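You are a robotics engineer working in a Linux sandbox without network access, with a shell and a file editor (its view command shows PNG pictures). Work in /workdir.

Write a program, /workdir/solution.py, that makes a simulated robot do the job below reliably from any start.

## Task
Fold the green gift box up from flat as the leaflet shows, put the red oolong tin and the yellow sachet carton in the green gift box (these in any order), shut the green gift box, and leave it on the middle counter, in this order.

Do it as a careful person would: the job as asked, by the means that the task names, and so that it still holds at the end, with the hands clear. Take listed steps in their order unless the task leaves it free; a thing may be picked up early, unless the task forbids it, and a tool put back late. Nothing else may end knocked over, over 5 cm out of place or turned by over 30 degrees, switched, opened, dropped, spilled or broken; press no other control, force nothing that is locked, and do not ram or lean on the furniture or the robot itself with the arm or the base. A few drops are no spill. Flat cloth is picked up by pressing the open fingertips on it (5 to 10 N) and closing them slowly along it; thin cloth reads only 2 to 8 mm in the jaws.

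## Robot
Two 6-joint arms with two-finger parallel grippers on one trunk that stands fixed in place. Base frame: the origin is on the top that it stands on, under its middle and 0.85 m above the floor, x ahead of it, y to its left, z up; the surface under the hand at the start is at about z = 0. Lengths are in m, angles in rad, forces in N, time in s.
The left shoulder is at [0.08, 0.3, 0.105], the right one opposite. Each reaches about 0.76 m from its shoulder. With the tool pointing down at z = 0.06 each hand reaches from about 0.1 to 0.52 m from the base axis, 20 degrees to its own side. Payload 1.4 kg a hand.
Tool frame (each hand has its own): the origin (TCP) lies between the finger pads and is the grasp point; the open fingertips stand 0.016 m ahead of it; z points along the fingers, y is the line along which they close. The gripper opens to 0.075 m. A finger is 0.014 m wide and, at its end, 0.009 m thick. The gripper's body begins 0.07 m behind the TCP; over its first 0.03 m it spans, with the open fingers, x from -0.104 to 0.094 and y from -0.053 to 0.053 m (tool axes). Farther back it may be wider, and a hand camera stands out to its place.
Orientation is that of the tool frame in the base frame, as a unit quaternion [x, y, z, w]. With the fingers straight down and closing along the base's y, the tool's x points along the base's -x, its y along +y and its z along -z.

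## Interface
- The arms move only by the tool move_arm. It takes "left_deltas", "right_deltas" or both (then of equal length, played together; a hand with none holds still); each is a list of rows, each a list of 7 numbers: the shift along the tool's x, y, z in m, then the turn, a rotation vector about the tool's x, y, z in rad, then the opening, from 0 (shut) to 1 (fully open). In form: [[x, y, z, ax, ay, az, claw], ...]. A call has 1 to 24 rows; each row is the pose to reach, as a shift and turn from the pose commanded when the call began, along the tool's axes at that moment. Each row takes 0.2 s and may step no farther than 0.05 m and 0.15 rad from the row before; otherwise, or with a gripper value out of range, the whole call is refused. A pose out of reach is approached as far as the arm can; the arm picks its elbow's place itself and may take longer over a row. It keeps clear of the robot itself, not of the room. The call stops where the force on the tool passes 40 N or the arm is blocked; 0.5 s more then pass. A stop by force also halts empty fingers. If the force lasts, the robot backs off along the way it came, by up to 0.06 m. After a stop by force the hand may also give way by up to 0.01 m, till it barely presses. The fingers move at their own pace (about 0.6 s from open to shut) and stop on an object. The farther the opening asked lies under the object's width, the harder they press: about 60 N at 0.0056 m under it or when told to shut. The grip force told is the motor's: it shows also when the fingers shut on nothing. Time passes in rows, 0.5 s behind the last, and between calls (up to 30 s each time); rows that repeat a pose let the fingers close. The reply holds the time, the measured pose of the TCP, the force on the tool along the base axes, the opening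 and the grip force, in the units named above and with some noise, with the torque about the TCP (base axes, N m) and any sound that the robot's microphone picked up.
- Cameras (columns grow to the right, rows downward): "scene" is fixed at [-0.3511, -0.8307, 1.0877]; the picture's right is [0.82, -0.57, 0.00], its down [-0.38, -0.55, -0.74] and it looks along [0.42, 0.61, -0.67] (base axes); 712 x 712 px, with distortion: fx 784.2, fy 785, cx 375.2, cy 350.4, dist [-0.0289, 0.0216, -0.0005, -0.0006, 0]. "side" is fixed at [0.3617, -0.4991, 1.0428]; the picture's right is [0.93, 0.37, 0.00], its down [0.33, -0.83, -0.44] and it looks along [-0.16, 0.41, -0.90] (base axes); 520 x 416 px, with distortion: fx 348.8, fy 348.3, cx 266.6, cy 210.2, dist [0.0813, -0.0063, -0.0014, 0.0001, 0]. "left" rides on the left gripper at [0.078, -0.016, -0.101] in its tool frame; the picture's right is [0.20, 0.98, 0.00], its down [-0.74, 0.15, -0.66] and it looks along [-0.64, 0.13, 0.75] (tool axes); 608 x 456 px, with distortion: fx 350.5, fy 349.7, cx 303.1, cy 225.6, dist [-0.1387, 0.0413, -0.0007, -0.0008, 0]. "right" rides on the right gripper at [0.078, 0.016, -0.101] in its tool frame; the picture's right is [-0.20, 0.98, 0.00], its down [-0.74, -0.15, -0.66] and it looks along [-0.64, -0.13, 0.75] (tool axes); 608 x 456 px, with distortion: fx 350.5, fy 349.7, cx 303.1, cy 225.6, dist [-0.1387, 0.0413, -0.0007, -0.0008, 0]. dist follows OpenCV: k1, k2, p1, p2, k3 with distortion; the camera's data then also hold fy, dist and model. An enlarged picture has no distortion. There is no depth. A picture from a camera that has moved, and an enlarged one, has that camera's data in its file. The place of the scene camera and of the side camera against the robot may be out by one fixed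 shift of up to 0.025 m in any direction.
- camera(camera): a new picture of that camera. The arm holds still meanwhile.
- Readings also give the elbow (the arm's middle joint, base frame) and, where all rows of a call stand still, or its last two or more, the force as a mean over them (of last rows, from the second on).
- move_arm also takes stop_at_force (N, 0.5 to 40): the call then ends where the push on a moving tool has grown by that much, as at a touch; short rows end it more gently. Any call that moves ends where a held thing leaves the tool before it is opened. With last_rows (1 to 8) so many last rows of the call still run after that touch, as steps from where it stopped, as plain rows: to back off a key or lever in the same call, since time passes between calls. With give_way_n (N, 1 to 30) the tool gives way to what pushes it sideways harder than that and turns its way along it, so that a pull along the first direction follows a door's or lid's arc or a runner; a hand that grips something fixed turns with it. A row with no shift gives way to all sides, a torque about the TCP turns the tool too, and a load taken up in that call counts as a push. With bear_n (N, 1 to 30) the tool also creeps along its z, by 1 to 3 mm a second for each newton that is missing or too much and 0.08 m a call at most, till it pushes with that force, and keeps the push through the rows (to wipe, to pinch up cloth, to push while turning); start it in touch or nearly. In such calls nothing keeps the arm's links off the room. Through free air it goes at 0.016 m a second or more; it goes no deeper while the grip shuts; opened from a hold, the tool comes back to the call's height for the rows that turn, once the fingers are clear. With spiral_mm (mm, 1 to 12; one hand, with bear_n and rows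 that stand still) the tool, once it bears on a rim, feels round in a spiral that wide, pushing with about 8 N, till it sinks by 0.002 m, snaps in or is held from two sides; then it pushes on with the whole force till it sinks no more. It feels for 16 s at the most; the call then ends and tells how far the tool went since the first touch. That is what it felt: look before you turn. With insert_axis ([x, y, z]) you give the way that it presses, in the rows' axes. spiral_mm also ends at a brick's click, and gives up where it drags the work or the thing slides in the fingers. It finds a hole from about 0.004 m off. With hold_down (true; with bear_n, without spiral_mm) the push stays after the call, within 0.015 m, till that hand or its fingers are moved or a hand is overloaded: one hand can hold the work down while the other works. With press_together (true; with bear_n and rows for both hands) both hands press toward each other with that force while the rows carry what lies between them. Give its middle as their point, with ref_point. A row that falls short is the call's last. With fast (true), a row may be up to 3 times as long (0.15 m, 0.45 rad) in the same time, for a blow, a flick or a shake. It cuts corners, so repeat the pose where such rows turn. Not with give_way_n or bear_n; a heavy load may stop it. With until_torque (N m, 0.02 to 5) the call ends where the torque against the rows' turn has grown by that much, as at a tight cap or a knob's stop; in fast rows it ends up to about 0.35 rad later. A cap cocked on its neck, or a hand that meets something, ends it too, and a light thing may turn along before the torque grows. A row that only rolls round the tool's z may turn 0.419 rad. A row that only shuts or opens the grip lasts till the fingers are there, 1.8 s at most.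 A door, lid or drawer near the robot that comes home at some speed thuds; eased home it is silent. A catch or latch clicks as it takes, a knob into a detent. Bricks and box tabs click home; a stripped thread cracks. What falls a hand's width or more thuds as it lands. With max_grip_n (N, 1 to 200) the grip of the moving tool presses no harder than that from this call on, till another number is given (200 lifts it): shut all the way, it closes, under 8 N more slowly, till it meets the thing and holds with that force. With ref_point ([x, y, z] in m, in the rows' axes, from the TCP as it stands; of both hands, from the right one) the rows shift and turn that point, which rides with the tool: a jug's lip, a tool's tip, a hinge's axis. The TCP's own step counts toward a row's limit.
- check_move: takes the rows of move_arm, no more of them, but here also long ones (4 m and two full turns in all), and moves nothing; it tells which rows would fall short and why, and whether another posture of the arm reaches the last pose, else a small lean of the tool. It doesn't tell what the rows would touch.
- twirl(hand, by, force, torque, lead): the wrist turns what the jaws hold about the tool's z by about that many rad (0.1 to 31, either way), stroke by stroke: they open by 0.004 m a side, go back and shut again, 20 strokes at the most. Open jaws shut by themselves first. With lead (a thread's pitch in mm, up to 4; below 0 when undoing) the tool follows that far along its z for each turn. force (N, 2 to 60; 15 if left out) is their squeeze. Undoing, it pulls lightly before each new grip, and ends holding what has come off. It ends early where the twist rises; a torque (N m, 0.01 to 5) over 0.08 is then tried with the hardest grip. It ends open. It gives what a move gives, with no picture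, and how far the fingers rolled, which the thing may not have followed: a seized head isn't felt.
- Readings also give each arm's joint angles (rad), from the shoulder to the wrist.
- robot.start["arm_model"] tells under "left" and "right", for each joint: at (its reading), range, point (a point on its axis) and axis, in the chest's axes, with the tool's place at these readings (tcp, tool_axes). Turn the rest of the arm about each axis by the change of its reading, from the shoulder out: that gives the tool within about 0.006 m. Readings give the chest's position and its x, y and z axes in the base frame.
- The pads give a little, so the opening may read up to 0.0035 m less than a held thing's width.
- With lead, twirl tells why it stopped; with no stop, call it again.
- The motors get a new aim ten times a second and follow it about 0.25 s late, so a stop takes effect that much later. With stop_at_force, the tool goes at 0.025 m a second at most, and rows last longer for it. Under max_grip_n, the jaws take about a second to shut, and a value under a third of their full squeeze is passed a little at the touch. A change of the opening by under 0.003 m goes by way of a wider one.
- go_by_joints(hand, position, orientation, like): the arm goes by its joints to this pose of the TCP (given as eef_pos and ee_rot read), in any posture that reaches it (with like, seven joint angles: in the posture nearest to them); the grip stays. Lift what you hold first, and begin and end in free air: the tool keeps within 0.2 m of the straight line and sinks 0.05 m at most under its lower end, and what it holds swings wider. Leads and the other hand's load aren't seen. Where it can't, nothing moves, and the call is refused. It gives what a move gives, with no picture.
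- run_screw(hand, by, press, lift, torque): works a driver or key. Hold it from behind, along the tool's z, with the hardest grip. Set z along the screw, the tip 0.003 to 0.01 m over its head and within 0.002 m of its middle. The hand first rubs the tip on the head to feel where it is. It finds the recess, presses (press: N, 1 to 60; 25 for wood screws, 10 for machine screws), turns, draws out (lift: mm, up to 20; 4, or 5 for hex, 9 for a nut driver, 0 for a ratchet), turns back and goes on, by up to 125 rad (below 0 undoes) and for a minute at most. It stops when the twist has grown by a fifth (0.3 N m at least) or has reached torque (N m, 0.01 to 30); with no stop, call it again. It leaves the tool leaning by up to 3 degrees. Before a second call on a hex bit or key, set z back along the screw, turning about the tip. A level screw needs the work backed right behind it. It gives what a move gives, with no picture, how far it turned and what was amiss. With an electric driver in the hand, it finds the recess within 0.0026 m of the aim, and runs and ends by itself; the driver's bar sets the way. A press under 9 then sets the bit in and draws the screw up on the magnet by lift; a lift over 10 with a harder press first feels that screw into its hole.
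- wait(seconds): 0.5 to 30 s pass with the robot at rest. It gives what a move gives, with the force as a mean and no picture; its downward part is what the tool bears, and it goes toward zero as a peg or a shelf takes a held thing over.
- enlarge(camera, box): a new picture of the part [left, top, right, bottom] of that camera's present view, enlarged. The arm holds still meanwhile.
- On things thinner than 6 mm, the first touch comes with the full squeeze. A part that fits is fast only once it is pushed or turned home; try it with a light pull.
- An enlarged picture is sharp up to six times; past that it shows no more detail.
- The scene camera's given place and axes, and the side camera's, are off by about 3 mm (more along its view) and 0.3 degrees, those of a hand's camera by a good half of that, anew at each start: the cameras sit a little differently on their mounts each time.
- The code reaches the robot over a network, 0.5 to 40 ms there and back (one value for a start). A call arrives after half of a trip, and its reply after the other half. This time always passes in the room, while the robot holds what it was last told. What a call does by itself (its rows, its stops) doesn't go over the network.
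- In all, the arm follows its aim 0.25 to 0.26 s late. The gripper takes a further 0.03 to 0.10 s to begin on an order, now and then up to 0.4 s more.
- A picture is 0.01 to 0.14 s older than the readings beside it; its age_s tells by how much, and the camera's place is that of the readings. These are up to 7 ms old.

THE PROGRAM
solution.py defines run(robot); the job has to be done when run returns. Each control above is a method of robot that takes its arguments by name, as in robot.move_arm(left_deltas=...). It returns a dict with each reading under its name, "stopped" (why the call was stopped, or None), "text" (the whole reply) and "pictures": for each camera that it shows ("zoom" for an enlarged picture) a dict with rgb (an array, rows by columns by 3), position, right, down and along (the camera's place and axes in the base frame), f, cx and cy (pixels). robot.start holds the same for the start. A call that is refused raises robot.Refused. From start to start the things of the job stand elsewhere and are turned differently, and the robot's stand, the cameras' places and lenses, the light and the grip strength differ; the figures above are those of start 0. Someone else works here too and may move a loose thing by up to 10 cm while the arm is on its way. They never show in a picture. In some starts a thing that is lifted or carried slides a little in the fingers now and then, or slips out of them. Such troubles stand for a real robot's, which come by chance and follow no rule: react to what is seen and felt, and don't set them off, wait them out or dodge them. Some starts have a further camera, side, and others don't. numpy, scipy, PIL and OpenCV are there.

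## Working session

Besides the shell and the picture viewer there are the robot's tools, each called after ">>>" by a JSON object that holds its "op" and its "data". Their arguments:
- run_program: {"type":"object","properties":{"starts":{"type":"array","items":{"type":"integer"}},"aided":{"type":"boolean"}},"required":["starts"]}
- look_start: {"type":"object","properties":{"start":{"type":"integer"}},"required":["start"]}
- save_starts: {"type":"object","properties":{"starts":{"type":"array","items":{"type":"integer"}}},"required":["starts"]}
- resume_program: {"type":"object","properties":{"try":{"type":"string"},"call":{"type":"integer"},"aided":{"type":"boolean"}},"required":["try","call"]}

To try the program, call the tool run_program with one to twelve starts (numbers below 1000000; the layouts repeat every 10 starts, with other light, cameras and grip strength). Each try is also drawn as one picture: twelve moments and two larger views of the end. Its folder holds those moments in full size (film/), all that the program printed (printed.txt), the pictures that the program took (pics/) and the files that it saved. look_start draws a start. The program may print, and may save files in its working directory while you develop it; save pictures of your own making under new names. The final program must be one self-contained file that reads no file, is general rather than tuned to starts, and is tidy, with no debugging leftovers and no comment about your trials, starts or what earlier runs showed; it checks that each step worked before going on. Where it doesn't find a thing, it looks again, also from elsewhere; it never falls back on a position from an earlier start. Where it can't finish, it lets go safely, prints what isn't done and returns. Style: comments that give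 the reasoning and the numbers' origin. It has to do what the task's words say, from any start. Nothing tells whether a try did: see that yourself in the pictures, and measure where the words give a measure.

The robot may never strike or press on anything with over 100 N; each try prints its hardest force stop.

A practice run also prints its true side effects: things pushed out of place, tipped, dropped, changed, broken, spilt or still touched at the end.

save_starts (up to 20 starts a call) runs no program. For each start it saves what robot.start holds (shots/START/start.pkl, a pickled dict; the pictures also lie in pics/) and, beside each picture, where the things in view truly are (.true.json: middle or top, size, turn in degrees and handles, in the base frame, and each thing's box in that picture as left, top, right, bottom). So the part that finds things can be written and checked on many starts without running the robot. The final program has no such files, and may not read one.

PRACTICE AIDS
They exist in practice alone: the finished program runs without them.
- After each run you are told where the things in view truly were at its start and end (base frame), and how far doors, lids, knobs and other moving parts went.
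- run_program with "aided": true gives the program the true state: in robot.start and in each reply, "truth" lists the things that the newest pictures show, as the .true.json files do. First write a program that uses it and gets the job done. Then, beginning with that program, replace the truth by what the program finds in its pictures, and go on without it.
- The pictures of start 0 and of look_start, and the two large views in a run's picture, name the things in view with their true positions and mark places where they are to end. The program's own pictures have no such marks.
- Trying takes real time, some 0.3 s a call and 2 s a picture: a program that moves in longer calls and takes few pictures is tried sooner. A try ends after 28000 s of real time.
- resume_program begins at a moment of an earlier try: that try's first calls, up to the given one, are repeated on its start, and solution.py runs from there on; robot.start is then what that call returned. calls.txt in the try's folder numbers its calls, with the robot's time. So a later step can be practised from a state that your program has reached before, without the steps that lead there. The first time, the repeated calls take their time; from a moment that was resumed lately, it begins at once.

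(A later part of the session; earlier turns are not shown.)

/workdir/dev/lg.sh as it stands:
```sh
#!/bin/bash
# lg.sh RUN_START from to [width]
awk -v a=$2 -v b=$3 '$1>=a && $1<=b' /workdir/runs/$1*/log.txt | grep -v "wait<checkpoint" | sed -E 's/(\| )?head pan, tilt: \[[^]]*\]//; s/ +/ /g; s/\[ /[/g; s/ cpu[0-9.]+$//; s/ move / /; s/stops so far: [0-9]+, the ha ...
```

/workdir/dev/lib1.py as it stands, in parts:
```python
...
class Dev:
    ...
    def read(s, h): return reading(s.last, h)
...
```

```bash
cd /workdir; dev/lg.sh 093_start159 206 370 260
```

```text
 206 380.5 ====== break_top 1 cpu 58
 207 384.6 travel<park<hold_front<break_top l12 F[-1 -1 2] w0.2 g46 
 208 391.2 travel<approach<pinch<hold_front<break_top r23 F[0 2 2] w27.5 g0 
 210 391.2 U[scri] fit 0.92 box [248.4 64.5 4.5] err [3.4 -3.5 -0.5] F 77 B 89 tuck 50 feL -9 beL -12 feR -10 beR -11
 211 392.6 approach<pinch<hold_front<break_top r1 F[-1 1 -5] w27.5 g0 
 212 393.9 pinch<hold_front<break_top r4 F[-2 -5 -1] w27.5 g0 
 213 395.4 shut_on_card<pinch<hold_front<break_top r5 F[3 4 0] w2.4 g60 
 214 398.0 hold_front<break_top r10 F[2 3 1] w2.4 g60 {box243,-33,0 F89}
 215 398.0 U[sc] fit 0.93 box [246.3 -35.2 -0.5] err [3.3 -2.2 -0.5] F 89 B 87 tuck 51 feL -9 beL -12 feR -10 beR -11
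 216 400.6 withdraw<release<holder<lift_edge<break_top r8 F[-2 1 -3] w28.5 g0 {F84}
 217 402.4 travel<holder<lift_edge<break_top l6 F[4 -2 0] w0.2 g46 
 218 409.8 travel<approach<pin<holder<lift_edge<break_top r24 F[0 0 2] w0.0 g42 
 220 409.8 U[scri] fit 0.93 box [245.8 -35.9 -0.5] err [2.8 -2.9 -0.5] F 85 B 87 tuck 50 feL -10 beL -12 feR -10 beR -11
 221 411.3 approach<pin<holder<lift_edge<break_top r1 F[2 3 -2] w0.0 g43 
 222 413.2 feel<pin<holder<lift_edge<break_top r7 F[-1 -2 6] w0.0 g42 
 223 414.4 pin<holder<lift_edge<break_top r3 F[0 2 19] w0.0 g42 
 224 415.1 travel<approach<lift_edge<break_top l1 F[1 1 3] w0.2 g46 
 226 415.1 U[scle] fit 0.93 box [245.3 -36. -0.5] err [2.3 -3. -0.5] F 85 B 86 tuck 50 feL -10 beL -12 feR -10 beR -12
 227 416.4 approach<lift_edge<break_top l1 F[-2 3 0] w0.2 g46 
 228 418.6 feel<lift_edge<break_top l8 F[3 -1 21] w0.2 g46 
 229 420.3 lift_edge<break_top l6 F[0 9 2] w0.2 g46 
 230 421.3 lift_edge<break_top l2 F[0 4 -4] w0.2 g46 
 231 426.3 lift_edge<break_top l22 F[-2 7 2] w0.2 g46 {tL16 iL42}
 232 429.8 wait wait<lift_edge<break_top 
 233 432.8 lift_edge<break_top l12 F[0 0 -3] w0.2 g46 {tL4 iL20}
 235 432.8 U[scle] fit 0.92 box [245.7 -35.6 -0.3] err [2.7 -1.6 -0.3] F 85 B 86 tuck 50 feL -10 beL -12 oL -3(0) tL 23(4!) iL 3(20!) feR -10 beR -11
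 236 439.9 face<inspect<break_top l23 F[-1 -2 -2] w0.2 g46 
 238 439.9 U[sclele] fit 0.92 box [245.6 -35.7 -0.3] err [2.6 -1.7 -0.3] F 85 B 86 tuck 50 feL -10 beL -12 oL -3(0) tL 20(4!) iL 7(20!) feR -10 beR -12
 239 447.2 face<inspect<break_top l20 F[0 0 3] w0.2 g46 
 241 447.2 U[sclelele] fit 0.91 box [245.5 -36.1 -0.3] err [2.5 -2.1 -0.3] F 85 B 87 tuck 50 feL -10 beL -12 tL 15(4!) iL 10(20!) feR -10 beR -12
 242 449.4 ====== fold_ear 1 back cpu 71
 243 451.1 withdraw<release<hold_front<fold_ear r6 F[3 5 -1] w0.0 g42 
 244 453.6 travel<park<hold_front<fold_ear l9 F[-5 -1 -2] w0.2 g46 
 245 460.9 travel<approach<pinch<hold_front<fold_ear r24 F[1 2 2] w28.2 g0 
 246 462.4 travel<approach<pinch<hold_front<fold_ear r5 F[-1 0 2] w28.2 g0 
 248 462.4 U[scri] fit 0.93 box [246. -36.3 -0.3] err [3. -3.3 -0.3] F 84 B 87 tuck 50 feL -9 beL -12 tL 14(4!) iL 10(20!) feR -10 beR -10 iR 3
 249 464.0 approach<pinch<hold_front<fold_ear r1 F[-1 -1 0] w28.2 g0 
 250 465.4 pinch<hold_front<fold_ear r4 F[1 -2 3] w28.2 g0 
 251 466.9 shut_on_card<pinch<hold_front<fold_ear r5 F[1 0 3] w2.3 g60 
 252 468.2 hold_front<fold_ear r4 F[1 1 6] w2.3 g60 {F88 B85}
 253 468.2 U[sc] fit 0.93 box [247.7 -35.5 -0.3] err [2.7 -2.5 -0.3] F 88 B 85 tuck 50 feL -9 beL -12 tL 14(4!) iL 10(20!) feR -10 beR -11 iR 4(0)
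 254 471.8 travel<approach<fold_ear l12 F[4 0 0] w0.2 g46 
 256 471.8 U[scle] fit 0.92 box [247.3 -35.3 -0.1] err [2.3 -2.3 -0.1] F 88 B 85 tuck 50 feL -9 beL -12 tL 13(4!) iL 10(20!) feR -10 beR -10 iR 4(0)
 257 473.1 approach<fold_ear l1 F[5 0 0] w0.2 g47 
 258 474.4 fold_ear l4 F[0 1 3] w0.2 g46 
 259 478.5 fold_ear l17 F[-2 5 0] w0.2 g46 {B81 beL144}
 260 484.0 wait wait<fold_ear {B78}
 261 486.7 fold_ear l11 F[1 -2 -1] w0.2 g46 {beL84}
 263 486.7 U[scle] fit 0.93 box [246.7 -35.2 0.1] err [2.7 -2.2 0.1] F 88 B 78 tuck 50 feL -9 beL 84 tL 12(4!) iL 10(20!) feR -10 beR -10 iR 4(0)
 264 489.2 ====== fold_ear 1 front cpu 77
 265 495.4 travel<approach<fold_ear l23 F[2 -1 0] w0.2 g46 
 267 495.4 U[scle] fit 0.90 box [247.2 -35.1 0.1] err [3.2 -2.1 0.1] F 88 B 78 tuck 50 feL -9 beL 85 tL 13(4!) iL 12(20!) feR -10 beR -11 iR 4(0)
 268 496.9 approach<fold_ear l1 F[0 2 -2] w0.2 g45 
 269 498.2 fold_ear l4 F[0 1 3] w0.2 g46 
 270 501.4 fold_ear l13 F[-2 4 -2] w0.2 g46 {feL135}
 271 506.9 wait wait<fold_ear 
 272 509.7 fold_ear l11 F[-1 -1 -3] w0.2 g46 {feL80}
 274 509.7 U[scle] fit 0.94 box [246. -36.1 -0. ] err [2. -3.1 -0. ] F 89 B 77 tuck 50 feL 80 beL 84 tL 13(4!) iL 12(20) feR -10 beR -11 iR 3
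 275 511.7 ====== raise_side 1 cpu 80
 276 518.2 travel<approach<raise_side l24 F[0 0 1] w75.1 g0 
 277 520.2 travel<approach<raise_side l7 F[-5 2 0] w75.1 g0 
 279 520.2 U[scle] fit 0.93 box [246.3 -36.1 -0. ] err [2.3 -3.1 -0. ] F 89 B 77 tuck 50 feL 80 beL 85 tL 13(4!) iL 12(20) feR -10 beR -11
 280 521.6 approach<raise_side l1 F[1 -1 0] w75.1 g0 
 281 522.9 raise_side l4 F[-1 -1 3] w75.1 g0 
 282 524.2 raise_side l4 F[0 6 2] w72.3 g2 {B75}
 283 527.9 raise_side l15 F[3 0 1] w18.3 g1 {oL11 tL18 iL62}
 284 530.0 raise_side l8 F[-2 -2 1] w1.9 g60 {oL3 iL71}
 285 534.2 raise_side l18 F[-1 7 2] w1.9 g60 {feL90 beL90 oL90 tL1 iL-10}
 286 539.7 wait wait<raise_side 
 287 541.5 raise_side l6 F[-2 -3 3] w1.9 g60 {box246,-35,-1 feL85 beL84 oL51 tL9 iL25}
 288 543.9 raise_side l7 F[0 -3 0] w51.9 g0 {tL6 iL10}
 289 545.5 face<inspect<raise_side l3 F[1 -1 -2] w51.9 g0 
 291 545.5 U[scle] fit 0.91 box [248.1 -37.1 -0.7] err [3.1 -2.1 0.3] F 89 B 75 tuck 50 feL 85 beL 85 oL 49 tL 10(6) iL 8 feR -10 beR -11 iR 3
 292 551.5 face<inspect<raise_side l19 F[2 -2 3] w51.9 g0 
 294 551.5 U[sclele] fit 0.92 box [248.5 -37.3 -0.7] err [3.5 -2.3 0.3] F 88 B 75 tuck 50 feL 85 beL 85 oL 47 tL 15(6!) iL 4(10) feR -10 beR -10 iR 4(0)
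 295 554.6 face<inspect<raise_side l6 F[1 0 -2] w51.9 g0 
 297 554.6 U[sclelele] fit 0.92 box [248.6 -37.3 -0.5] err [3.6 -2.3 -0.5] F 88 B 75 tuck 50 feL 85 beL 85 oL 48 tL 16(6!) iL 2(10) feR -10 beR -10 iR 6(0)
 298 557.1 ====== set_back_upright 1 cpu 87
 299 560.4 travel<approach<set_back_upright l10 F[-3 2 -2] w0.0 g46 
 301 560.4 U[scle] fit 0.93 box [247.8 -37. -0.4] err [2.8 -2. -0.4] F 88 B 75 tuck 50 feL 85 beL 85 oL 48 tL 16(6!) iL 2(10) feR -10 beR -11 iR 4(0)
 302 561.8 approach<set_back_upright l1 F[5 -2 2] w0.0 g46 
 303 566.8 set_back_upright l22 F[6 -1 1] w0.0 g46 {box245,-34,0^2 lid3 beL88 wL6 oL48}
 304 570.1 set_back_upright l14 F[0 -1 -4] w0.0 g46 {box245,-34,0 B88 wL2}
 305 573.6 face<inspect<set_back_upright l9 F[1 2 1] w0.0 g46 
 307 573.6 U[scle] fit 0.91 box [248. -37.6 -0.3] err [3. -3.6 -0.3] F 89 B 88 tuck 50 feL 85 beL 85 oL 47 tL 15(6!) iL 0(10!) feR -10 beR -11 iR 6(0)
 308 575.3 ====== roll_side 1 cpu 91
 309 580.4 travel<approach<roll_side l18 F[0 2 2] w44.4 g0 
 311 580.4 U[scle] fit 0.95 box [247.5 -37.3 -0.4] err [2.5 -3.3 -0.4] F 89 B 88 tuck 50 feL 84 beL 85 oL 47 tL 16(6!) iL 1(10!) feR -10 beR -11 iR 5(0)
 312 581.7 approach<roll_side l1 F[2 -2 1] w44.4 g0 
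 313 587.5 roll_side l23 F[0 1 1] w40.6 g0 {feL89 beL89 oL88 tL33 iL91}
 314 589.8 roll_side l6 F[1 3 1] w31.8 g1 {tL29 iL116}
 315 591.1 roll_side l4 F[0 5 1] w27.6 g0 {iL130}
 316 593.0 roll_side l7 F[-1 -1 1] w7.7 g52 {tL56 iL123}
 317 594.1 roll_side l3 F[-1 -2 21] w7.7 g52 
 318 596.6 roll_side l7 F[0 1 12] w9.2 g12 {tL60 iL119}
 319 597.9 roll_side l4 F[-1 -1 -3] w24.1 g1 {tL55}
 320 599.7 roll_side l6 F[0 0 -3] w56.5 g0 {lid-0 feL85 beL84 oL52 tL32 iL69}
 321 602.3 face<inspect<roll_side l9 F[0 -1 2] w56.5 g0 {B83}
 323 602.3 U[scle] fit 0.90 box [246.7 -36.8 -0.4] err [2.7 -1.8 -0.4] F 88 B 83 tuck 47(51) feL 85 beL 85 oL 52 tL 48(32!) iL 51(69!) feR -10 beR -11 iR 5(0)
 324 604.8 ====== set_back_upright 1 cpu 94
 325 609.0 travel<approach<set_back_upright l13 F[0 1 3] w0.1 g46 
 327 609.0 U[scle] fit 0.92 box [246.8 -36.8 -0.3] err [2.8 -2.8 -0.3] F 89 B 82 tuck 47(51) feL 85 beL 85 oL 52 tL 49(32!) iL 51(69!) feR -10 beR -11 iR 4(0)
 328 610.3 approach<set_back_upright l1 F[-1 -1 2] w0.1 g46 
 329 614.5 set_back_upright l18 F[6 -1 3] w0.1 g46 {box244,-34,0^3 F92 lid5 beL87}
 330 617.8 set_back_upright l14 F[1 -2 -4] w0.1 g47 {box244,-34,0 F88 B88 lid2}
 331 620.4 face<inspect<set_back_upright l6 F[1 -2 2] w0.1 g46 {beL84}
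 333 620.4 U[scle] fit 0.93 box [246.6 -36.5 -0. ] err [2.6 -2.5 -0. ] F 88 B 88 tuck 47(51) feL 85 beL 85 oL 51 tL 50(32!) iL 50(69!) feR -10 beR -11 iR 5(0)
 334 622.2 ====== roll_side 1 cpu 98
 335 628.1 travel<approach<roll_side l22 F[1 0 3] w58.0 g0 
 337 628.1 U[scle] fit 0.91 box [245.9 -37.1 -0.2] err [1.9 -3.1 -0.2] F 89 B 87 tuck 47(51) feL 85 beL 85 oL 50 tL 49(32!) iL 51(69!) feR -10 beR -10 iR 4(0)
 338 629.4 approach<roll_side l1 F[-2 1 -3] w58.0 g0 
 339 632.9 roll_side l15 F[0 4 0] w45.8 g0 {feL89 beL89 oL89}
 340 634.7 roll_side l6 F[1 4 -1] w31.8 g1 {tL47 iL101}
 341 636.0 roll_side l4 F[0 5 -1] w28.0 g0 {tL50 iL111}
 342 637.9 roll_side l7 F[-1 -8 4] w8.2 g60 {tL57 iL122}
 343 639.1 roll_side l3 F[-7 -4 20] w8.3 g60 
 344 641.5 roll_side l7 F[1 -1 16] w10.2 g12 {iL120}
 345 642.8 roll_side l4 F[1 0 -3] w24.1 g0 {tL54}
 346 644.6 roll_side l6 F[0 0 -4] w56.2 g0 {feL85 beL84 oL52 tL32 iL70}
 347 649.7 face<inspect<roll_side l15 F[-3 3 -4] w56.2 g0 {B83}
 349 649.7 U[scle] fit 0.91 box [245.9 -37.4 -0.5] err [1.9 -2.4 -0.5] F 89 B 82 tuck 46(51) feL 84 beL 84 oL 52 tL 42(32!) iL 59(69!) feR -10 beR -11 iR 4(0)
 350 654.5 face<inspect<roll_side l12 F[0 -2 4] w56.2 g0 
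 352 654.5 U[sclele] fit 0.91 box [246.6 -36.7 -0.3] err [2.6 -1.7 -0.3] F 88 B 83 tuck 46(51) feL 86 beL 85 oL 51 tL 53(32!) iL 48(69!) feR -9 beR -10 iR 6(0)
 353 656.6 ====== roll_side 1 cpu 104
 354 662.3 travel<approach<roll_side l21 F[1 2 3] w57.9 g0 
 356 662.3 U[scle] fit 0.92 box [246. -36.8 -0.3] err [2. -1.8 -0.3] F 89 B 82 tuck 46(51) feL 86 beL 85 oL 52 tL 51(32!) iL 49(69!) feR -9 beR -10 tR -3(1) iR 5(0)
 357 663.9 approach<roll_side l1 F[3 -2 1] w57.9 g0 
 358 667.5 roll_side l15 F[0 5 0] w46.6 g0 {feL89 beL89 oL88}
 359 669.8 roll_side l6 F[0 2 0] w34.9 g1 {tL45 iL101}
 360 671.1 roll_side l4 F[0 5 0] w27.9 g1 {tL49 iL110}
 361 673.1 roll_side l7 F[-6 -7 4] w8.0 g52 {tL57 iL122}
 362 674.2 roll_side l3 F[0 -4 21] w8.1 g53 
 363 676.6 roll_side l7 F[1 -2 12] w9.3 g7 {iL119}
 364 678.0 roll_side l4 F[1 -1 -2] w24.3 g1 {tL54}
 365 679.7 roll_side l6 F[0 0 -3] w56.2 g0 {feL85 beL84 oL52 tL32 iL70}
 366 681.7 face<inspect<roll_side l6 F[2 0 -2] w56.2 g0 
 368 681.7 U[scle] fit 0.92 box [245.6 -37.6 -0.8] err [2.6 -2.6 0.2] F 89 B 82 tuck 46(51) feL 84 beL 84 oL 51 tL 39(32) iL 62(70) feR -9 beR -10 tR -3(1) iR 4(0)
 369 683.6 ====== roll_side 1 cpu 107
 370 687.9 travel<approach<roll_side l12 F[0 1 3] w58.2 g0 
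```

```bash
cd /workdir; ls runs | sed 's/_start.*//' | uniq -c | tail -22 | tr '\n' ';'; echo; python3 - <<'P'
import glob,re
for f in sorted(glob.glob('runs/0[789]*/log.txt')):
    L=open(f).read().split('\n'); out=[]
    st={}
    for i,l in enumerate(L):
        m=re.search(r'\{(.*)\}',l)
        if m:
            for k,v in re.findall(r'\b([toi][LR])(-?\d+)',m.group(1)): st[k]=int(v)
        if 'wait<lift_edge<break_top' in l and 'checkpoint' not in l:
            out.append(' '.join('%s%d'%(k,st.get(k,0)) for k in ('tL','iL','tR','iR')))
    if out and int(f[5:8])>=80: print(f[5:-8],' | '.join(out))
P
```

```text
      1 071;      1 072;      1 073;      1 074;      1 075;      1 076;      1 077;      1 078;      1 079;      1 080;      1 081;      1 082;      2 083;      4 084;     10 085;     10 086;     10 087;     10 089;      1 090;      1 091;     10 092;     10 093;
084_start0 tL0 iL0 tR0 iR0 | tL0 iL0 tR0 iR0
084_start9 tL0 iL0 tR0 iR0 | tL0 iL0 tR0 iR0
085_start100 tL39 iL15 tR0 iR1
085_start101 tL40 iL15 tR0 iR1
085_start102 tL40 iL15 tR1 iR1
085_start103 tL41 iL15 tR1 iR1
085_start104 tL40 iL15 tR3 iR1
085_start105 tL39 iL17 tR0 iR1
085_start106 tL41 iL15 tR2 iR2 | tL83 iL96 tR42 iR15
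085_start107 tL41 iL15 tR2 iR2
085_start108 tL31 iL23 tR0 iR1
085_start109 tL42 iL14 tR2 iR1
086_start110 tL39 iL15 tR0 iR1 | tL84 iL96 tR40 iR15
086_start111 tL41 iL15 tR1 iR1 | tL84 iL96 tR41 iR15
086_start112 tL40 iL15 tR1 iR1 | tL89 iL92 tR40 iR15
086_start113 tL39 iL15 tR0 iR1 | tL87 iL93 tR39 iR15
086_start114 tL22 iL35 tR1 iR1 | tL84 iL96 tR35 iR19
086_start115 tL39 iL15 tR2 iR2 | tL80 iL99 tR42 iR15
086_start116 tL42 iL15 tR2 iR2 | tL92 iL88 tR44 iR14
086_start117 tL41 iL15 tR1 iR1 | tL85 iL95 tR41 iR15
086_start119 tL41 iL15 tR0 iR1
087_start120 tL41 iL15 tR2 iR2 | tL85 iL95 tR43 iR15
087_start121 tL40 iL15 tR1 iR1 | tL87 iL94 tR42 iR15
087_start122 tL18 iL40 tR0 iR1 | tL82 iL98 tR41 iR14
087_start123 tL40 iL15 tR0 iR1 | tL87 iL93 tR41 iR15
087_start124 tL39 iL15 tR1 iR1 | tL90 iL91 tR42 iR14
087_start125 tL38 iL16 tR1 iR1 | tL84 iL96 tR40 iR15
087_start126 tL41 iL15 tR3 iR3 | tL89 iL92 tR40 iR15
087_start127 tL40 iL15 tR1 iR1 | tL84 iL96 tR41 iR15
087_start128 tL43 iL15 tR3 iR3 | tL95 iL86 tR42 iR15
087_start129 tL40 iL15 tR0 iR1 | tL85 iL95 tR41 iR15
089_start130 tL40 iL15 tR0 iR1 | tL84 iL96 tR41 iR15
089_start131 tL36 iL19 tR1 iR2 | tL86 iL94 tR40 iR15
089_start132 tL41 iL15 tR2 iR2 | tL89 iL91 tR40 iR15
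089_start133 tL41 iL15 tR3 iR1 | tL84 iL97 tR42 iR15
089_start134 tL41 iL15 tR0 iR1 | tL85 iL95 tR38 iR15
089_start135 tL38 iL15 tR0 iR1
089_start136 tL42 iL15 tR1 iR1 | tL86 iL95 tR41 iR15
089_start138 tL40 iL15 tR2 iR1 | tL86 iL94 tR43 iR15
089_start139 tL42 iL15 tR2 iR1 | tL88 iL93 tR40 iR15
090_start135 tL0 iL0 tR0 iR0 | tL0 iL0 tR0 iR0 | tL0 iL0 tR0 iR0 | tL0 iL0 tR0 iR0 | tL0 iL0 tR0 iR0 | tL20 iL40 tR0 iR0
093_start150 tL41 iL15 tR2 iR2 | tL88 iL93 tR42 iR15
093_start151 tL39 iL15 tR0 iR1 | tL86 iL95 tR39 iR16
093_start152 tL43 iL15 tR2 iR2 | tL89 iL92 tR42 iR15
093_start153 tL35 iL21 tR0 iR3 | tL84 iL96 tR40 iR15
093_start154 tL41 iL15 tR2 iR2 | tL91 iL90 tR42 iR15
093_start155 tL33 iL21 tR0 iR1 | tL90 iL88 tR41 iR15
093_start156 tL37 iL18 tR1 iR2 | tL87 iL93 tR41 iR15
093_start157 tL42 iL15 tR1 iR1 | tL88 iL93 tR42 iR15
093_start158 tL41 iL14 tR3 iR3 | tL82 iL98 tR40 iR14
093_start159 tL16 iL42 tR0 iR1
```

```bash
cd /workdir; python3 - <<'P'
import glob,re
rows=[]
for f in sorted(glob.glob('runs/0[89]*/log.txt')):
    if int(f[5:8])<85: continue
    L=[re.sub(r' +',' ',l).replace('[ ','[') for l in open(f).read().split('\n')]
    for i,l in enumerate(L):
        if 'wait<lift_edge<break_top' in l and 'checkpoint' not in l:
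            Fs=[re.search(r'F\[(.*?)\]',x).group(1) if 'F[' in x else '?' for x in L[i-4:i]]
            m=re.search(r'\{(.*)\}',L[i-1]); 
            u=[x for x in L[max(0,i-12):i] if 'UPDATE' in x]
            e=re.search(r'err \[(.*?)\]',u[-1]).group(1) if u else ''
            hand=re.search(r' ([lr])\d+ ',L[i-1]).group(1)
            rows.append((hand,f[5:-8],Fs,m and m.group(1),e))
for r in sorted(rows): print(*r)
P
```

```text
l 085_start100 ['4 -1 19', '-1 3 0', '0 4 -4', '-2 7 0'] box245,-40,0 tL39 iL15 0.3 -2.7 -0.4
l 085_start101 ['2 0 18', '-4 7 -1', '-1 4 -4', '-3 8 1'] tL40 iL15 -10. -2.9 0.4
l 085_start102 ['2 -1 13', '1 3 0', '0 6 -4', '-3 6 2'] tL40 iL15 -5.8 -0.9 0.2
l 085_start103 ['5 -2 17', '0 5 0', '-2 5 -3', '-3 7 1'] tL41 iL15 10.3 2.1 0.1
l 085_start104 ['4 -1 13', '-4 7 -2', '-1 4 -3', '-2 7 0'] tL40 iL15 -10. 1.1 0.4
l 085_start105 ['0 0 14', '4 2 3', '0 4 -3', '-4 7 0'] tL39 iL17 -4.3 2.7 -0.4
l 085_start106 ['3 -1 18', '-2 6 -2', '0 5 -4', '-3 8 0'] tL41 iL15 0.5 -5.7 -0.5
l 085_start107 ['4 -1 11', '-2 7 0', '0 5 -4', '-3 6 0'] tL41 iL15 -5. -2.5 0. 
l 085_start108 ['3 -1 22', '0 7 0', '0 4 -3', '-2 9 0'] tL31 iL23 7. 2.5 -0.4
l 085_start109 ['0 1 18', '-4 7 0', '-3 6 -4', '-2 7 1'] tL42 iL14 5.6 -1.9 0.1
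l 086_start110 ['1 0 12', '3 2 0', '-1 3 -4', '-2 6 0'] tL39 iL15 -11.5 -1.9 -0.7
l 086_start111 ['3 0 16', '0 3 0', '0 5 -4', '-2 7 2'] tL41 iL15 -9.7 -0.8 -0.2
l 086_start112 ['3 -1 17', '-2 6 -3', '0 4 -4', '-2 7 1'] tL40 iL15 -1.1 4.7 0.2
l 086_start113 ['1 0 15', '-2 5 -1', '0 6 -4', '-4 7 0'] tL39 iL15 -2. 1.6 -0.3
l 086_start114 ['1 -1 13', '0 4 1', '2 8 -3', '-3 7 1'] tL22 iL35 0.1 0.5 -0.4
l 086_start115 ['2 -1 12', '-1 4 1', '-1 4 -4', '-4 7 1'] tL39 iL15 -6.6 3.1 0. 
l 086_start116 ['1 -1 11', '4 4 0', '0 5 -4', '-4 5 0'] tL42 iL15 -5.5 0.3 -0.5
l 086_start117 ['0 -1 13', '-1 3 0', '0 4 -4', '-3 6 1'] tL41 iL15 1.9 -1.5 -0.4
l 086_start119 ['1 0 21', '-5 9 -1', '0 3 -3', '-1 7 3'] tL41 iL15 8.8 -0.8 0.2
l 087_start120 ['3 -1 18', '4 2 0', '0 4 -4', '-3 8 1'] tL41 iL15 -9.4 3.7 0.5
l 087_start121 ['5 -2 21', '3 4 0', '0 5 -4', '-2 8 1'] tL40 iL15 5.3 -0.1 -0.6
l 087_start122 ['4 -1 15', '-5 8 -1', '0 6 -4', '-3 6 1'] tL18 iL40 -3.3 1.1 -0.3
l 087_start123 ['2 0 17', '-4 6 0', '0 5 -5', '-3 7 1'] tL40 iL15 9.7 0.3 -0. 
l 087_start124 ['2 0 11', '-4 7 1', '0 4 -2', '-1 7 0'] tL39 iL15 -5.1 2.7 -0.3
l 087_start125 ['0 2 16', '1 6 1', '0 5 -4', '-4 8 2'] tL38 iL16 3.2 -3.1 0.1
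l 087_start126 ['4 -2 14', '2 2 -1', '0 6 -3', '-2 6 0'] box241,-35,0^1 tL41 iL15 4.3 -4.8 -0.3
l 087_start127 ['3 -2 13', '0 4 0', '0 5 -4', '-2 8 0'] tL40 iL15 -4. -1.3 -0.6
l 087_start128 ['3 -1 18', '-5 8 -2', '-3 7 -1', '-3 7 0'] tL43 iL15 5.3 -0.4 0. 
l 087_start129 ['2 -1 19', '-5 8 -2', '-5 6 -1', '-3 7 0'] tL40 iL15 -1.7 2.3 0.4
l 089_start130 ['1 -1 16', '-2 8 0', '-2 4 -3', '-1 8 2'] tL40 iL15 -3.6 3.6 0.2
l 089_start131 ['4 -1 12', '2 3 0', '-1 4 -2', '-2 9 2'] tL36 iL19 2. -0.4 0.2
l 089_start132 ['3 -2 14', '-1 7 0', '1 4 -4', '-2 8 1'] tL41 iL15 -3.9 0.9 0.3
l 089_start133 ['5 0 17', '3 6 1', '1 3 -4', '-2 8 1'] tL41 iL15 1.6 3.4 -0.3
l 089_start134 ['4 0 13', '-1 6 -1', '0 4 -4', '-2 7 0'] tL41 iL15 -9.6 -1.7 0.5
l 089_start135 ['4 -1 21', '2 4 3', '1 6 -3', '-2 8 1'] tL38 iL15 -0.1 -0.3 0.4
l 089_start136 ['3 -2 15', '-1 3 -1', '-1 5 -4', '-2 7 2'] tL42 iL15 2.5 1.8 -0.3
l 089_start138 ['2 -1 15', '-2 5 -2', '-1 3 -2', '-2 6 1'] tL40 iL15 3. 1.9 -0.5
l 089_start139 ['1 -1 13', '-2 5 1', '-2 4 -3', '-2 6 -1'] tL42 iL15 -3. -3.3 -0.3
l 090_start135 ['-3 3 0', '1 -1 -1', '1 0 -3', '-3 5 -2'] None -0. 0.1 -0.3
l 090_start135 ['-4 1 0', '-1 2 0', '1 1 -3', '-3 4 -1'] None 0.5 1.1 -0.3
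l 090_start135 ['-4 1 0', '3 0 1', '0 0 -2', '-2 3 -2'] None 0.5 0.6 -0.3
l 090_start135 ['-4 2 -1', '-1 2 0', '2 0 -2', '-4 3 -2'] box245,-40,0 0.2 0.1 -0.3
l 090_start135 ['1 2 18', '2 4 2', '-1 4 -4', '-3 3 -1'] None 0.5 -0.1 0.5
l 090_start135 ['3 -1 12', '1 4 -1', '-1 7 -3', '-2 7 1'] tL20 iL40 0.9 0.3 -0.4
l 093_start150 ['3 0 17', '1 3 0', '-1 3 -2', '-3 7 1'] tL41 iL15 -5.4 -0.3 0.1
l 093_start151 ['4 -2 20', '-3 8 0', '-2 5 -2', '-2 9 2'] tL39 iL15 1.6 -1.2 -0.3
l 093_start152 ['1 -1 14', '-1 7 -2', '-1 6 -3', '-2 5 -1'] tL43 iL15 8.2 1.4 -0.4
l 093_start153 ['4 -2 16', '0 5 0', '-5 6 -2', '-3 8 2'] tL35 iL21 5.6 1.5 -0.1
l 093_start154 ['0 0 8', '-4 8 -1', '0 6 -4', '-2 7 1'] tL41 iL15 -5. -0.3 -0.7
l 093_start155 ['4 -1 21', '0 4 -1', '0 4 -4', '-3 8 0'] tL33 iL21 12.1 -2.8 -0.3
l 093_start156 ['3 -1 20', '2 6 1', '-1 4 -3', '-2 7 1'] tL37 iL18 8.6 -3.1 -0.4
l 093_start157 ['4 -1 17', '-2 4 0', '-1 6 -4', '-4 6 2'] tL42 iL15 -3.7 -2. -0.4
l 093_start158 ['1 2 14', '0 7 4', '0 4 -4', '-3 7 0'] tL41 iL14 1.7 2.2 -0.2
l 093_start159 ['3 -1 21', '0 9 2', '0 4 -4', '-2 7 2'] tL16 iL42 2.3 -3. -0.5
r 085_start106 ['2 0 12', '4 -7 2', '0 -6 -4', '-1 -7 1'] tR42 iR15 1.1 -5.7 -0.1
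r 086_start110 ['1 0 13', '4 -2 0', '0 -4 -4', '-3 -6 0'] tR40 iR15 -11.5 -3.4 -0.4
r 086_start111 ['3 2 13', '-3 -5 0', '0 -6 -2', '-2 -7 0'] tR41 iR15 -9.7 -0.8 -0.2
r 086_start112 ['1 -1 14', '4 -2 3', '-2 -7 -2', '-3 -7 2'] tR40 iR15 0.3 3.7 -0.4
r 086_start113 ['1 0 12', '-5 -8 -1', '-2 -3 -3', '-3 -6 -1'] tR39 iR15 -1.7 1.1 -0.3
r 086_start114 ['-1 0 12', '3 -1 0', '0 -3 -4', '-2 -7 0'] tR35 iR19 0.1 1.7 0.3
r 086_start115 ['3 0 17', '2 -4 0', '1 -6 -4', '-2 -6 1'] tR42 iR15 -6.9 2.2 -0.7
r 086_start116 ['0 0 7', '-6 -7 -1', '-1 -4 -4', '-3 -5 -1'] tR44 iR14 -4.7 -0.9 -0.1
r 086_start117 ['4 2 14', '-1 -4 0', '-1 -5 -4', '-2 -7 1'] tR41 iR15 2.7 -1.1 0. 
r 087_start120 ['-1 -2 9', '-4 -8 0', '0 -3 -3', '-4 -6 0'] tR43 iR15 -10. 3.9 0.3
r 087_start121 ['2 0 15', '-6 -7 -1', '-1 -5 -4', '-3 -7 0'] tR42 iR15 5.2 -0.2 -0.1
r 087_start122 ['5 2 16', '-2 -5 -1', '0 -6 -3', '0 -6 1'] tR41 iR14 -3.3 0.7 -0.5
r 087_start123 ['3 2 16', '4 -2 0', '0 -4 -3', '-3 -6 0'] box235,39,0 tR41 iR15 9.2 -1.1 -0.2
r 087_start124 ['3 2 15', '1 -2 1', '1 -6 -4', '-4 -7 0'] tR42 iR14 -5.5 0.8 -0.1
r 087_start125 ['3 0 21', '-1 -6 1', '0 -3 -4', '-2 -7 0'] tR40 iR15 3.7 -4.3 0.1
r 087_start126 ['2 -1 9', '-1 -4 3', '-1 -2 -4', '-3 -8 0'] tR40 iR15 5.1 -5.9 -0.8
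r 087_start127 ['3 1 12', '-4 -7 -1', '0 -4 -4', '-3 -7 1'] tR41 iR15 -3.3 -1.6 0.1
r 087_start128 ['1 0 8', '-2 -6 -1', '0 -6 -3', '-2 -7 1'] tR42 iR15 5.4 -0.6 -0.4
r 087_start129 ['4 1 20', '5 -5 0', '0 -6 -3', '-3 -7 0'] tR41 iR15 -1.2 1. -0.2
r 089_start130 ['-1 -1 14', '5 -3 0', '-1 -6 -2', '-4 -7 1'] tR41 iR15 -3.2 3.5 0.3
r 089_start131 ['3 1 15', '-4 -6 0', '0 -9 -3', '-3 -8 1'] tR40 iR15 2.2 -0.2 -0.2
r 089_start132 ['3 3 14', '1 -3 0', '-2 -3 -4', '-3 -6 -1'] tR40 iR15 -3. 0.2 0.2
r 089_start133 ['4 2 15', '2 -3 0', '-2 -4 -2', '-3 -7 1'] tR42 iR15 2.8 3.6 -0.3
r 089_start134 ['0 2 9', '-2 -5 0', '0 -4 -3', '-1 -7 1'] tR38 iR15 -8.5 -1.4 0.1
r 089_start136 ['2 1 20', '1 -2 -1', '0 -4 -4', '-3 -7 1'] tR41 iR15 3. 1.4 -0. 
r 089_start138 ['0 0 16', '2 -4 1', '-2 -3 -4', '-3 -7 0'] tR43 iR15 3.3 0.7 -0.2
r 089_start139 ['2 1 10', '3 -2 1', '-2 -8 -2', '-2 -8 0'] box244,37,-1 tR40 iR15 -2.5 -3.8 -0.8
r 093_start150 ['0 1 14', '3 -2 2', '1 -4 -4', '-3 -6 0'] tR42 iR15 -4.7 -0.3 -0.4
r 093_start151 ['3 1 22', '-4 -9 -1', '-1 -4 -4', '-2 -7 1'] tR39 iR16 1.4 -2. -0.1
r 093_start152 ['3 2 14', '0 -5 -1', '-3 -4 -3', '-2 -7 2'] tR42 iR15 7.6 0.2 0.1
r 093_start153 ['3 0 20', '-5 -5 0', '0 -5 -3', '-1 -7 1'] tR40 iR15 5.9 -0.1 -1.1
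r 093_start154 ['1 0 16', '-4 -6 0', '2 -5 -4', '-3 -6 0'] tR42 iR15 -4.6 -0.6 -0.2
r 093_start155 ['1 0 16', '-5 -8 -1', '0 -3 -5', '-3 -7 -1'] tR41 iR15 12.4 -3.9 0.1
r 093_start156 ['1 0 14', '-2 -4 2', '0 -6 -2', '-2 -6 0'] tR41 iR15 9. -3.5 -0.4
r 093_start157 ['1 0 9', '0 -6 -1', '0 -3 -4', '-2 -7 1'] tR42 iR15 -3. -2.1 0.2
r 093_start158 ['2 0 19', '-5 -7 -2', '-4 -6 -2', '-3 -6 0'] tR40 iR14 0.9 1.2 -0. 
```

```bash
cd /workdir; for r in 086_start114 087_start122 085_start108; do echo == $r; grep -E "(raise_side|roll_side) +[lr][0-9]" runs/$r/log.txt | grep -v "<" | sed -E 's/ +/ /g; s/\[ /[/g; s/ move / /; s/ n0 / /' | cut -c1-130 | head -16; done; echo; r=093_start157;  grep -E "(raise_side|roll_side) +[lr][0-9]" runs/$r/log.txt | grep -v "<" | sed -E 's/ +/ /g; s/\[ /[/g; s/ move / /; s/ n0 / /' | cut -c1-130 | head -16
```

```text
== 086_start114
 288 490.9 raise_side l4 F[-1 1 2] w75.1 g0 
 289 492.4 raise_side l5 F[-1 3 -1] w75.1 g1 
 290 496.2 raise_side l16 F[3 1 1] w18.0 g1 {oL16 tL29 iL43}
 291 498.4 raise_side l8 F[-5 4 -1] w1.8 g52 {oL11 tL32 iL48}
 292 502.6 raise_side l18 F[-1 4 -4] w1.8 g52 {box246,-36,-1^3 feL89 beL88 oL85 tL5 iL-9 oR3}
 294 509.8 raise_side l6 F[0 -3 4] w1.8 g52 {feL85 beL84 oL54 tL18 iL10}
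 295 511.8 raise_side l7 F[0 -1 -3] w52.2 g0 {oL47 tL14 iL4}
 323 551.8 roll_side l23 F[-1 2 0] w39.8 g1 {feL89 beL89 oL88 tL98 iL26}
 324 553.8 roll_side l6 F[0 3 2] w31.7 g1 {box245,-39,0 beL92 iL40}
 325 555.6 roll_side l4 F[3 -6 2] w28.5 g1 {iL58}
 326 557.6 roll_side l7 F[-3 -8 9] w8.5 g52 {beL90 tL71 iL110}
 327 558.7 roll_side l3 F[-1 -5 23] w8.6 g52 
 328 560.7 roll_side l7 F[2 -3 9] w9.9 g9 heard: click {tL84 iL96}
 329 562.0 roll_side l4 F[-1 0 -3] w24.0 g0 
 330 563.8 roll_side l6 F[1 1 -4] w55.7 g0 
 447 729.4 raise_side r4 F[0 1 2] w74.4 g0 
== 087_start122
 297 498.1 raise_side l4 F[-1 0 2] w74.2 g0 
 298 499.4 raise_side l4 F[-2 6 -1] w74.8 g2 
 299 503.0 raise_side l15 F[2 -1 2] w18.2 g1 {oL12 tL20 iL56}
 300 505.1 raise_side l8 F[-4 4 2] w2.1 g57 {oL6 iL64}
 301 509.3 raise_side l18 F[-3 8 -3] w2.1 g56 {feL89 beL88 oL87 tL3 iL-7}
 303 516.6 raise_side l6 F[0 -3 3] w2.1 g58 {feL85 beL84 oL56 tL10 iL18}
 304 518.5 raise_side l7 F[-1 -1 -4] w52.2 g0 {oL47 iL11}
 331 556.3 roll_side l23 F[0 2 0] w40.0 g0 {feL89 beL89 oL85 tL73 iL46}
 332 558.0 roll_side l6 F[0 4 2] w31.8 g1 {oL90 tL98 iL41}
 333 560.0 roll_side l4 F[1 3 2] w25.9 g2 {iL60}
 334 562.0 roll_side l7 F[-3 -4 7] w8.7 g35 {tL67 iL113}
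 335 563.1 roll_side l3 F[-3 2 16] w8.7 g35 
 336 565.1 roll_side l7 F[0 -1 7] w9.5 g5 {tL77 iL103}
 337 566.4 roll_side l4 F[2 -2 0] w23.7 g0 
 338 568.1 roll_side l6 F[1 0 -2] w55.7 g0 
 454 737.3 raise_side r4 F[0 -2 2] w75.1 g0 
== 085_start108
 331 596.0 raise_side l4 F[-2 0 2] w74.6 g0 head pan, tilt: [0.148, 1.201] 
 332 597.5 raise_side l5 F[2 1 0] w74.9 g2 head pan, tilt: [0.148, 1.201] {B74}
 333 601.2 raise_side l16 F[3 -2 2] w17.8 g0 head pan, tilt: [0.148, 1.201] {oL3 tL62 iL25}
 334 603.4 raise_side l8 F[-5 2 1] w2.1 g57 head pan, tilt: [0.148, 1.201] {tL65}
 335 607.5 raise_side l18 F[0 19 -13] w2.1 g57 head pan, tilt: [0.148, 1.201] {box224,-37,-1^12 B85 tL74 iL7 feR-9 oR9}
 337 614.8 raise_side l6 F[1 -2 0] w2.1 g57 head pan, tilt: [0.148, 1.201] {box224,-36,0^10 tL69 iL10}
 338 617.2 raise_side l7 F[-2 2 -4] w51.8 g0 head pan, tilt: [0.148, 1.201] {box224,-35,0^8 tL42}
 364 651.4 raise_side l4 F[0 1 3] w60.8 g0 head pan, tilt: [0.148, 1.201] 
 365 652.8 raise_side l4 F[0 2 -1] w53.7 g0 head pan, tilt: [0.148, 1.201] 
 366 654.9 raise_side l8 F[3 -2 1] w18.6 g1 head pan, tilt: [0.148, 1.201] {tL61 iL15}
 367 657.0 raise_side l8 F[-1 2 1] w2.1 g57 head pan, tilt: [0.148, 1.201] {tL66}
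 368 660.7 raise_side l18 F[3 -4 1] w1.9 g57 head pan, tilt: [0.148, 1.201] | stops so far: 1, the hardest at 46 N | stopped in ro
 401 718.8 raise_side l4 F[-1 0 2] w58.0 g0 head pan, tilt: [0.148, 1.201] | stops so far: 1, the hardest at 46 N 
 402 720.1 raise_side l4 F[2 -2 2] w51.4 g1 head pan, tilt: [0.148, 1.201] | stops so far: 1, the hardest at 46 N {oL0 tL53}
 403 722.3 raise_side l8 F[3 -2 1] w18.3 g0 head pan, tilt: [0.148, 1.201] | stops so far: 1, the hardest at 46 N {oL3 tL71 iL18}
 404 724.4 raise_side l8 F[-4 2 1] w1.6 g57 head pan, tilt: [0.148, 1.201] | stops so far: 1, the hardest at 46 N 

 279 545.5 raise_side l4 F[0 -1 2] w75.2 g0 
 280 547.0 raise_side l5 F[-1 5 1] w75.2 g0 
 281 550.8 raise_side l16 F[2 1 2] w18.0 g1 {oL9 tL66 iL13}
 282 553.0 raise_side l8 F[-6 1 0] w1.8 g51 {oL4 tL73}
 283 557.2 raise_side l18 F[-4 6 -6] w1.8 g51 {feL89 beL88 oL85 tL5 iL-7}
 285 564.5 raise_side l6 F[-1 -5 0] w1.8 g51 {feL86 beL82 oL55 tL27 iL2}
 286 566.9 raise_side l7 F[-1 0 -3] w52.0 g0 {oL46}
 305 602.2 roll_side l22 F[1 1 1] w40.4 g1 {feL89 beL89 oL89 tL98 iL12}
 306 603.9 roll_side l6 F[0 4 3] w31.9 g1 {iL38}
 307 605.8 roll_side l4 F[0 4 0] w27.6 g0 {iL58}
 308 607.7 roll_side l7 F[-5 2 7] w8.6 g51 {tL70 iL110}
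 309 608.9 roll_side l3 F[0 -5 22] w8.7 g51 
 310 611.3 roll_side l7 F[2 -1 10] w9.6 g7 heard: click {tL88 iL93}
 311 612.7 roll_side l4 F[1 0 -3] w23.7 g0 
 312 614.4 roll_side l6 F[0 -1 -3] w55.9 g0 {lid-2}
 398 762.1 raise_side r4 F[0 0 3] w74.7 g0 
```

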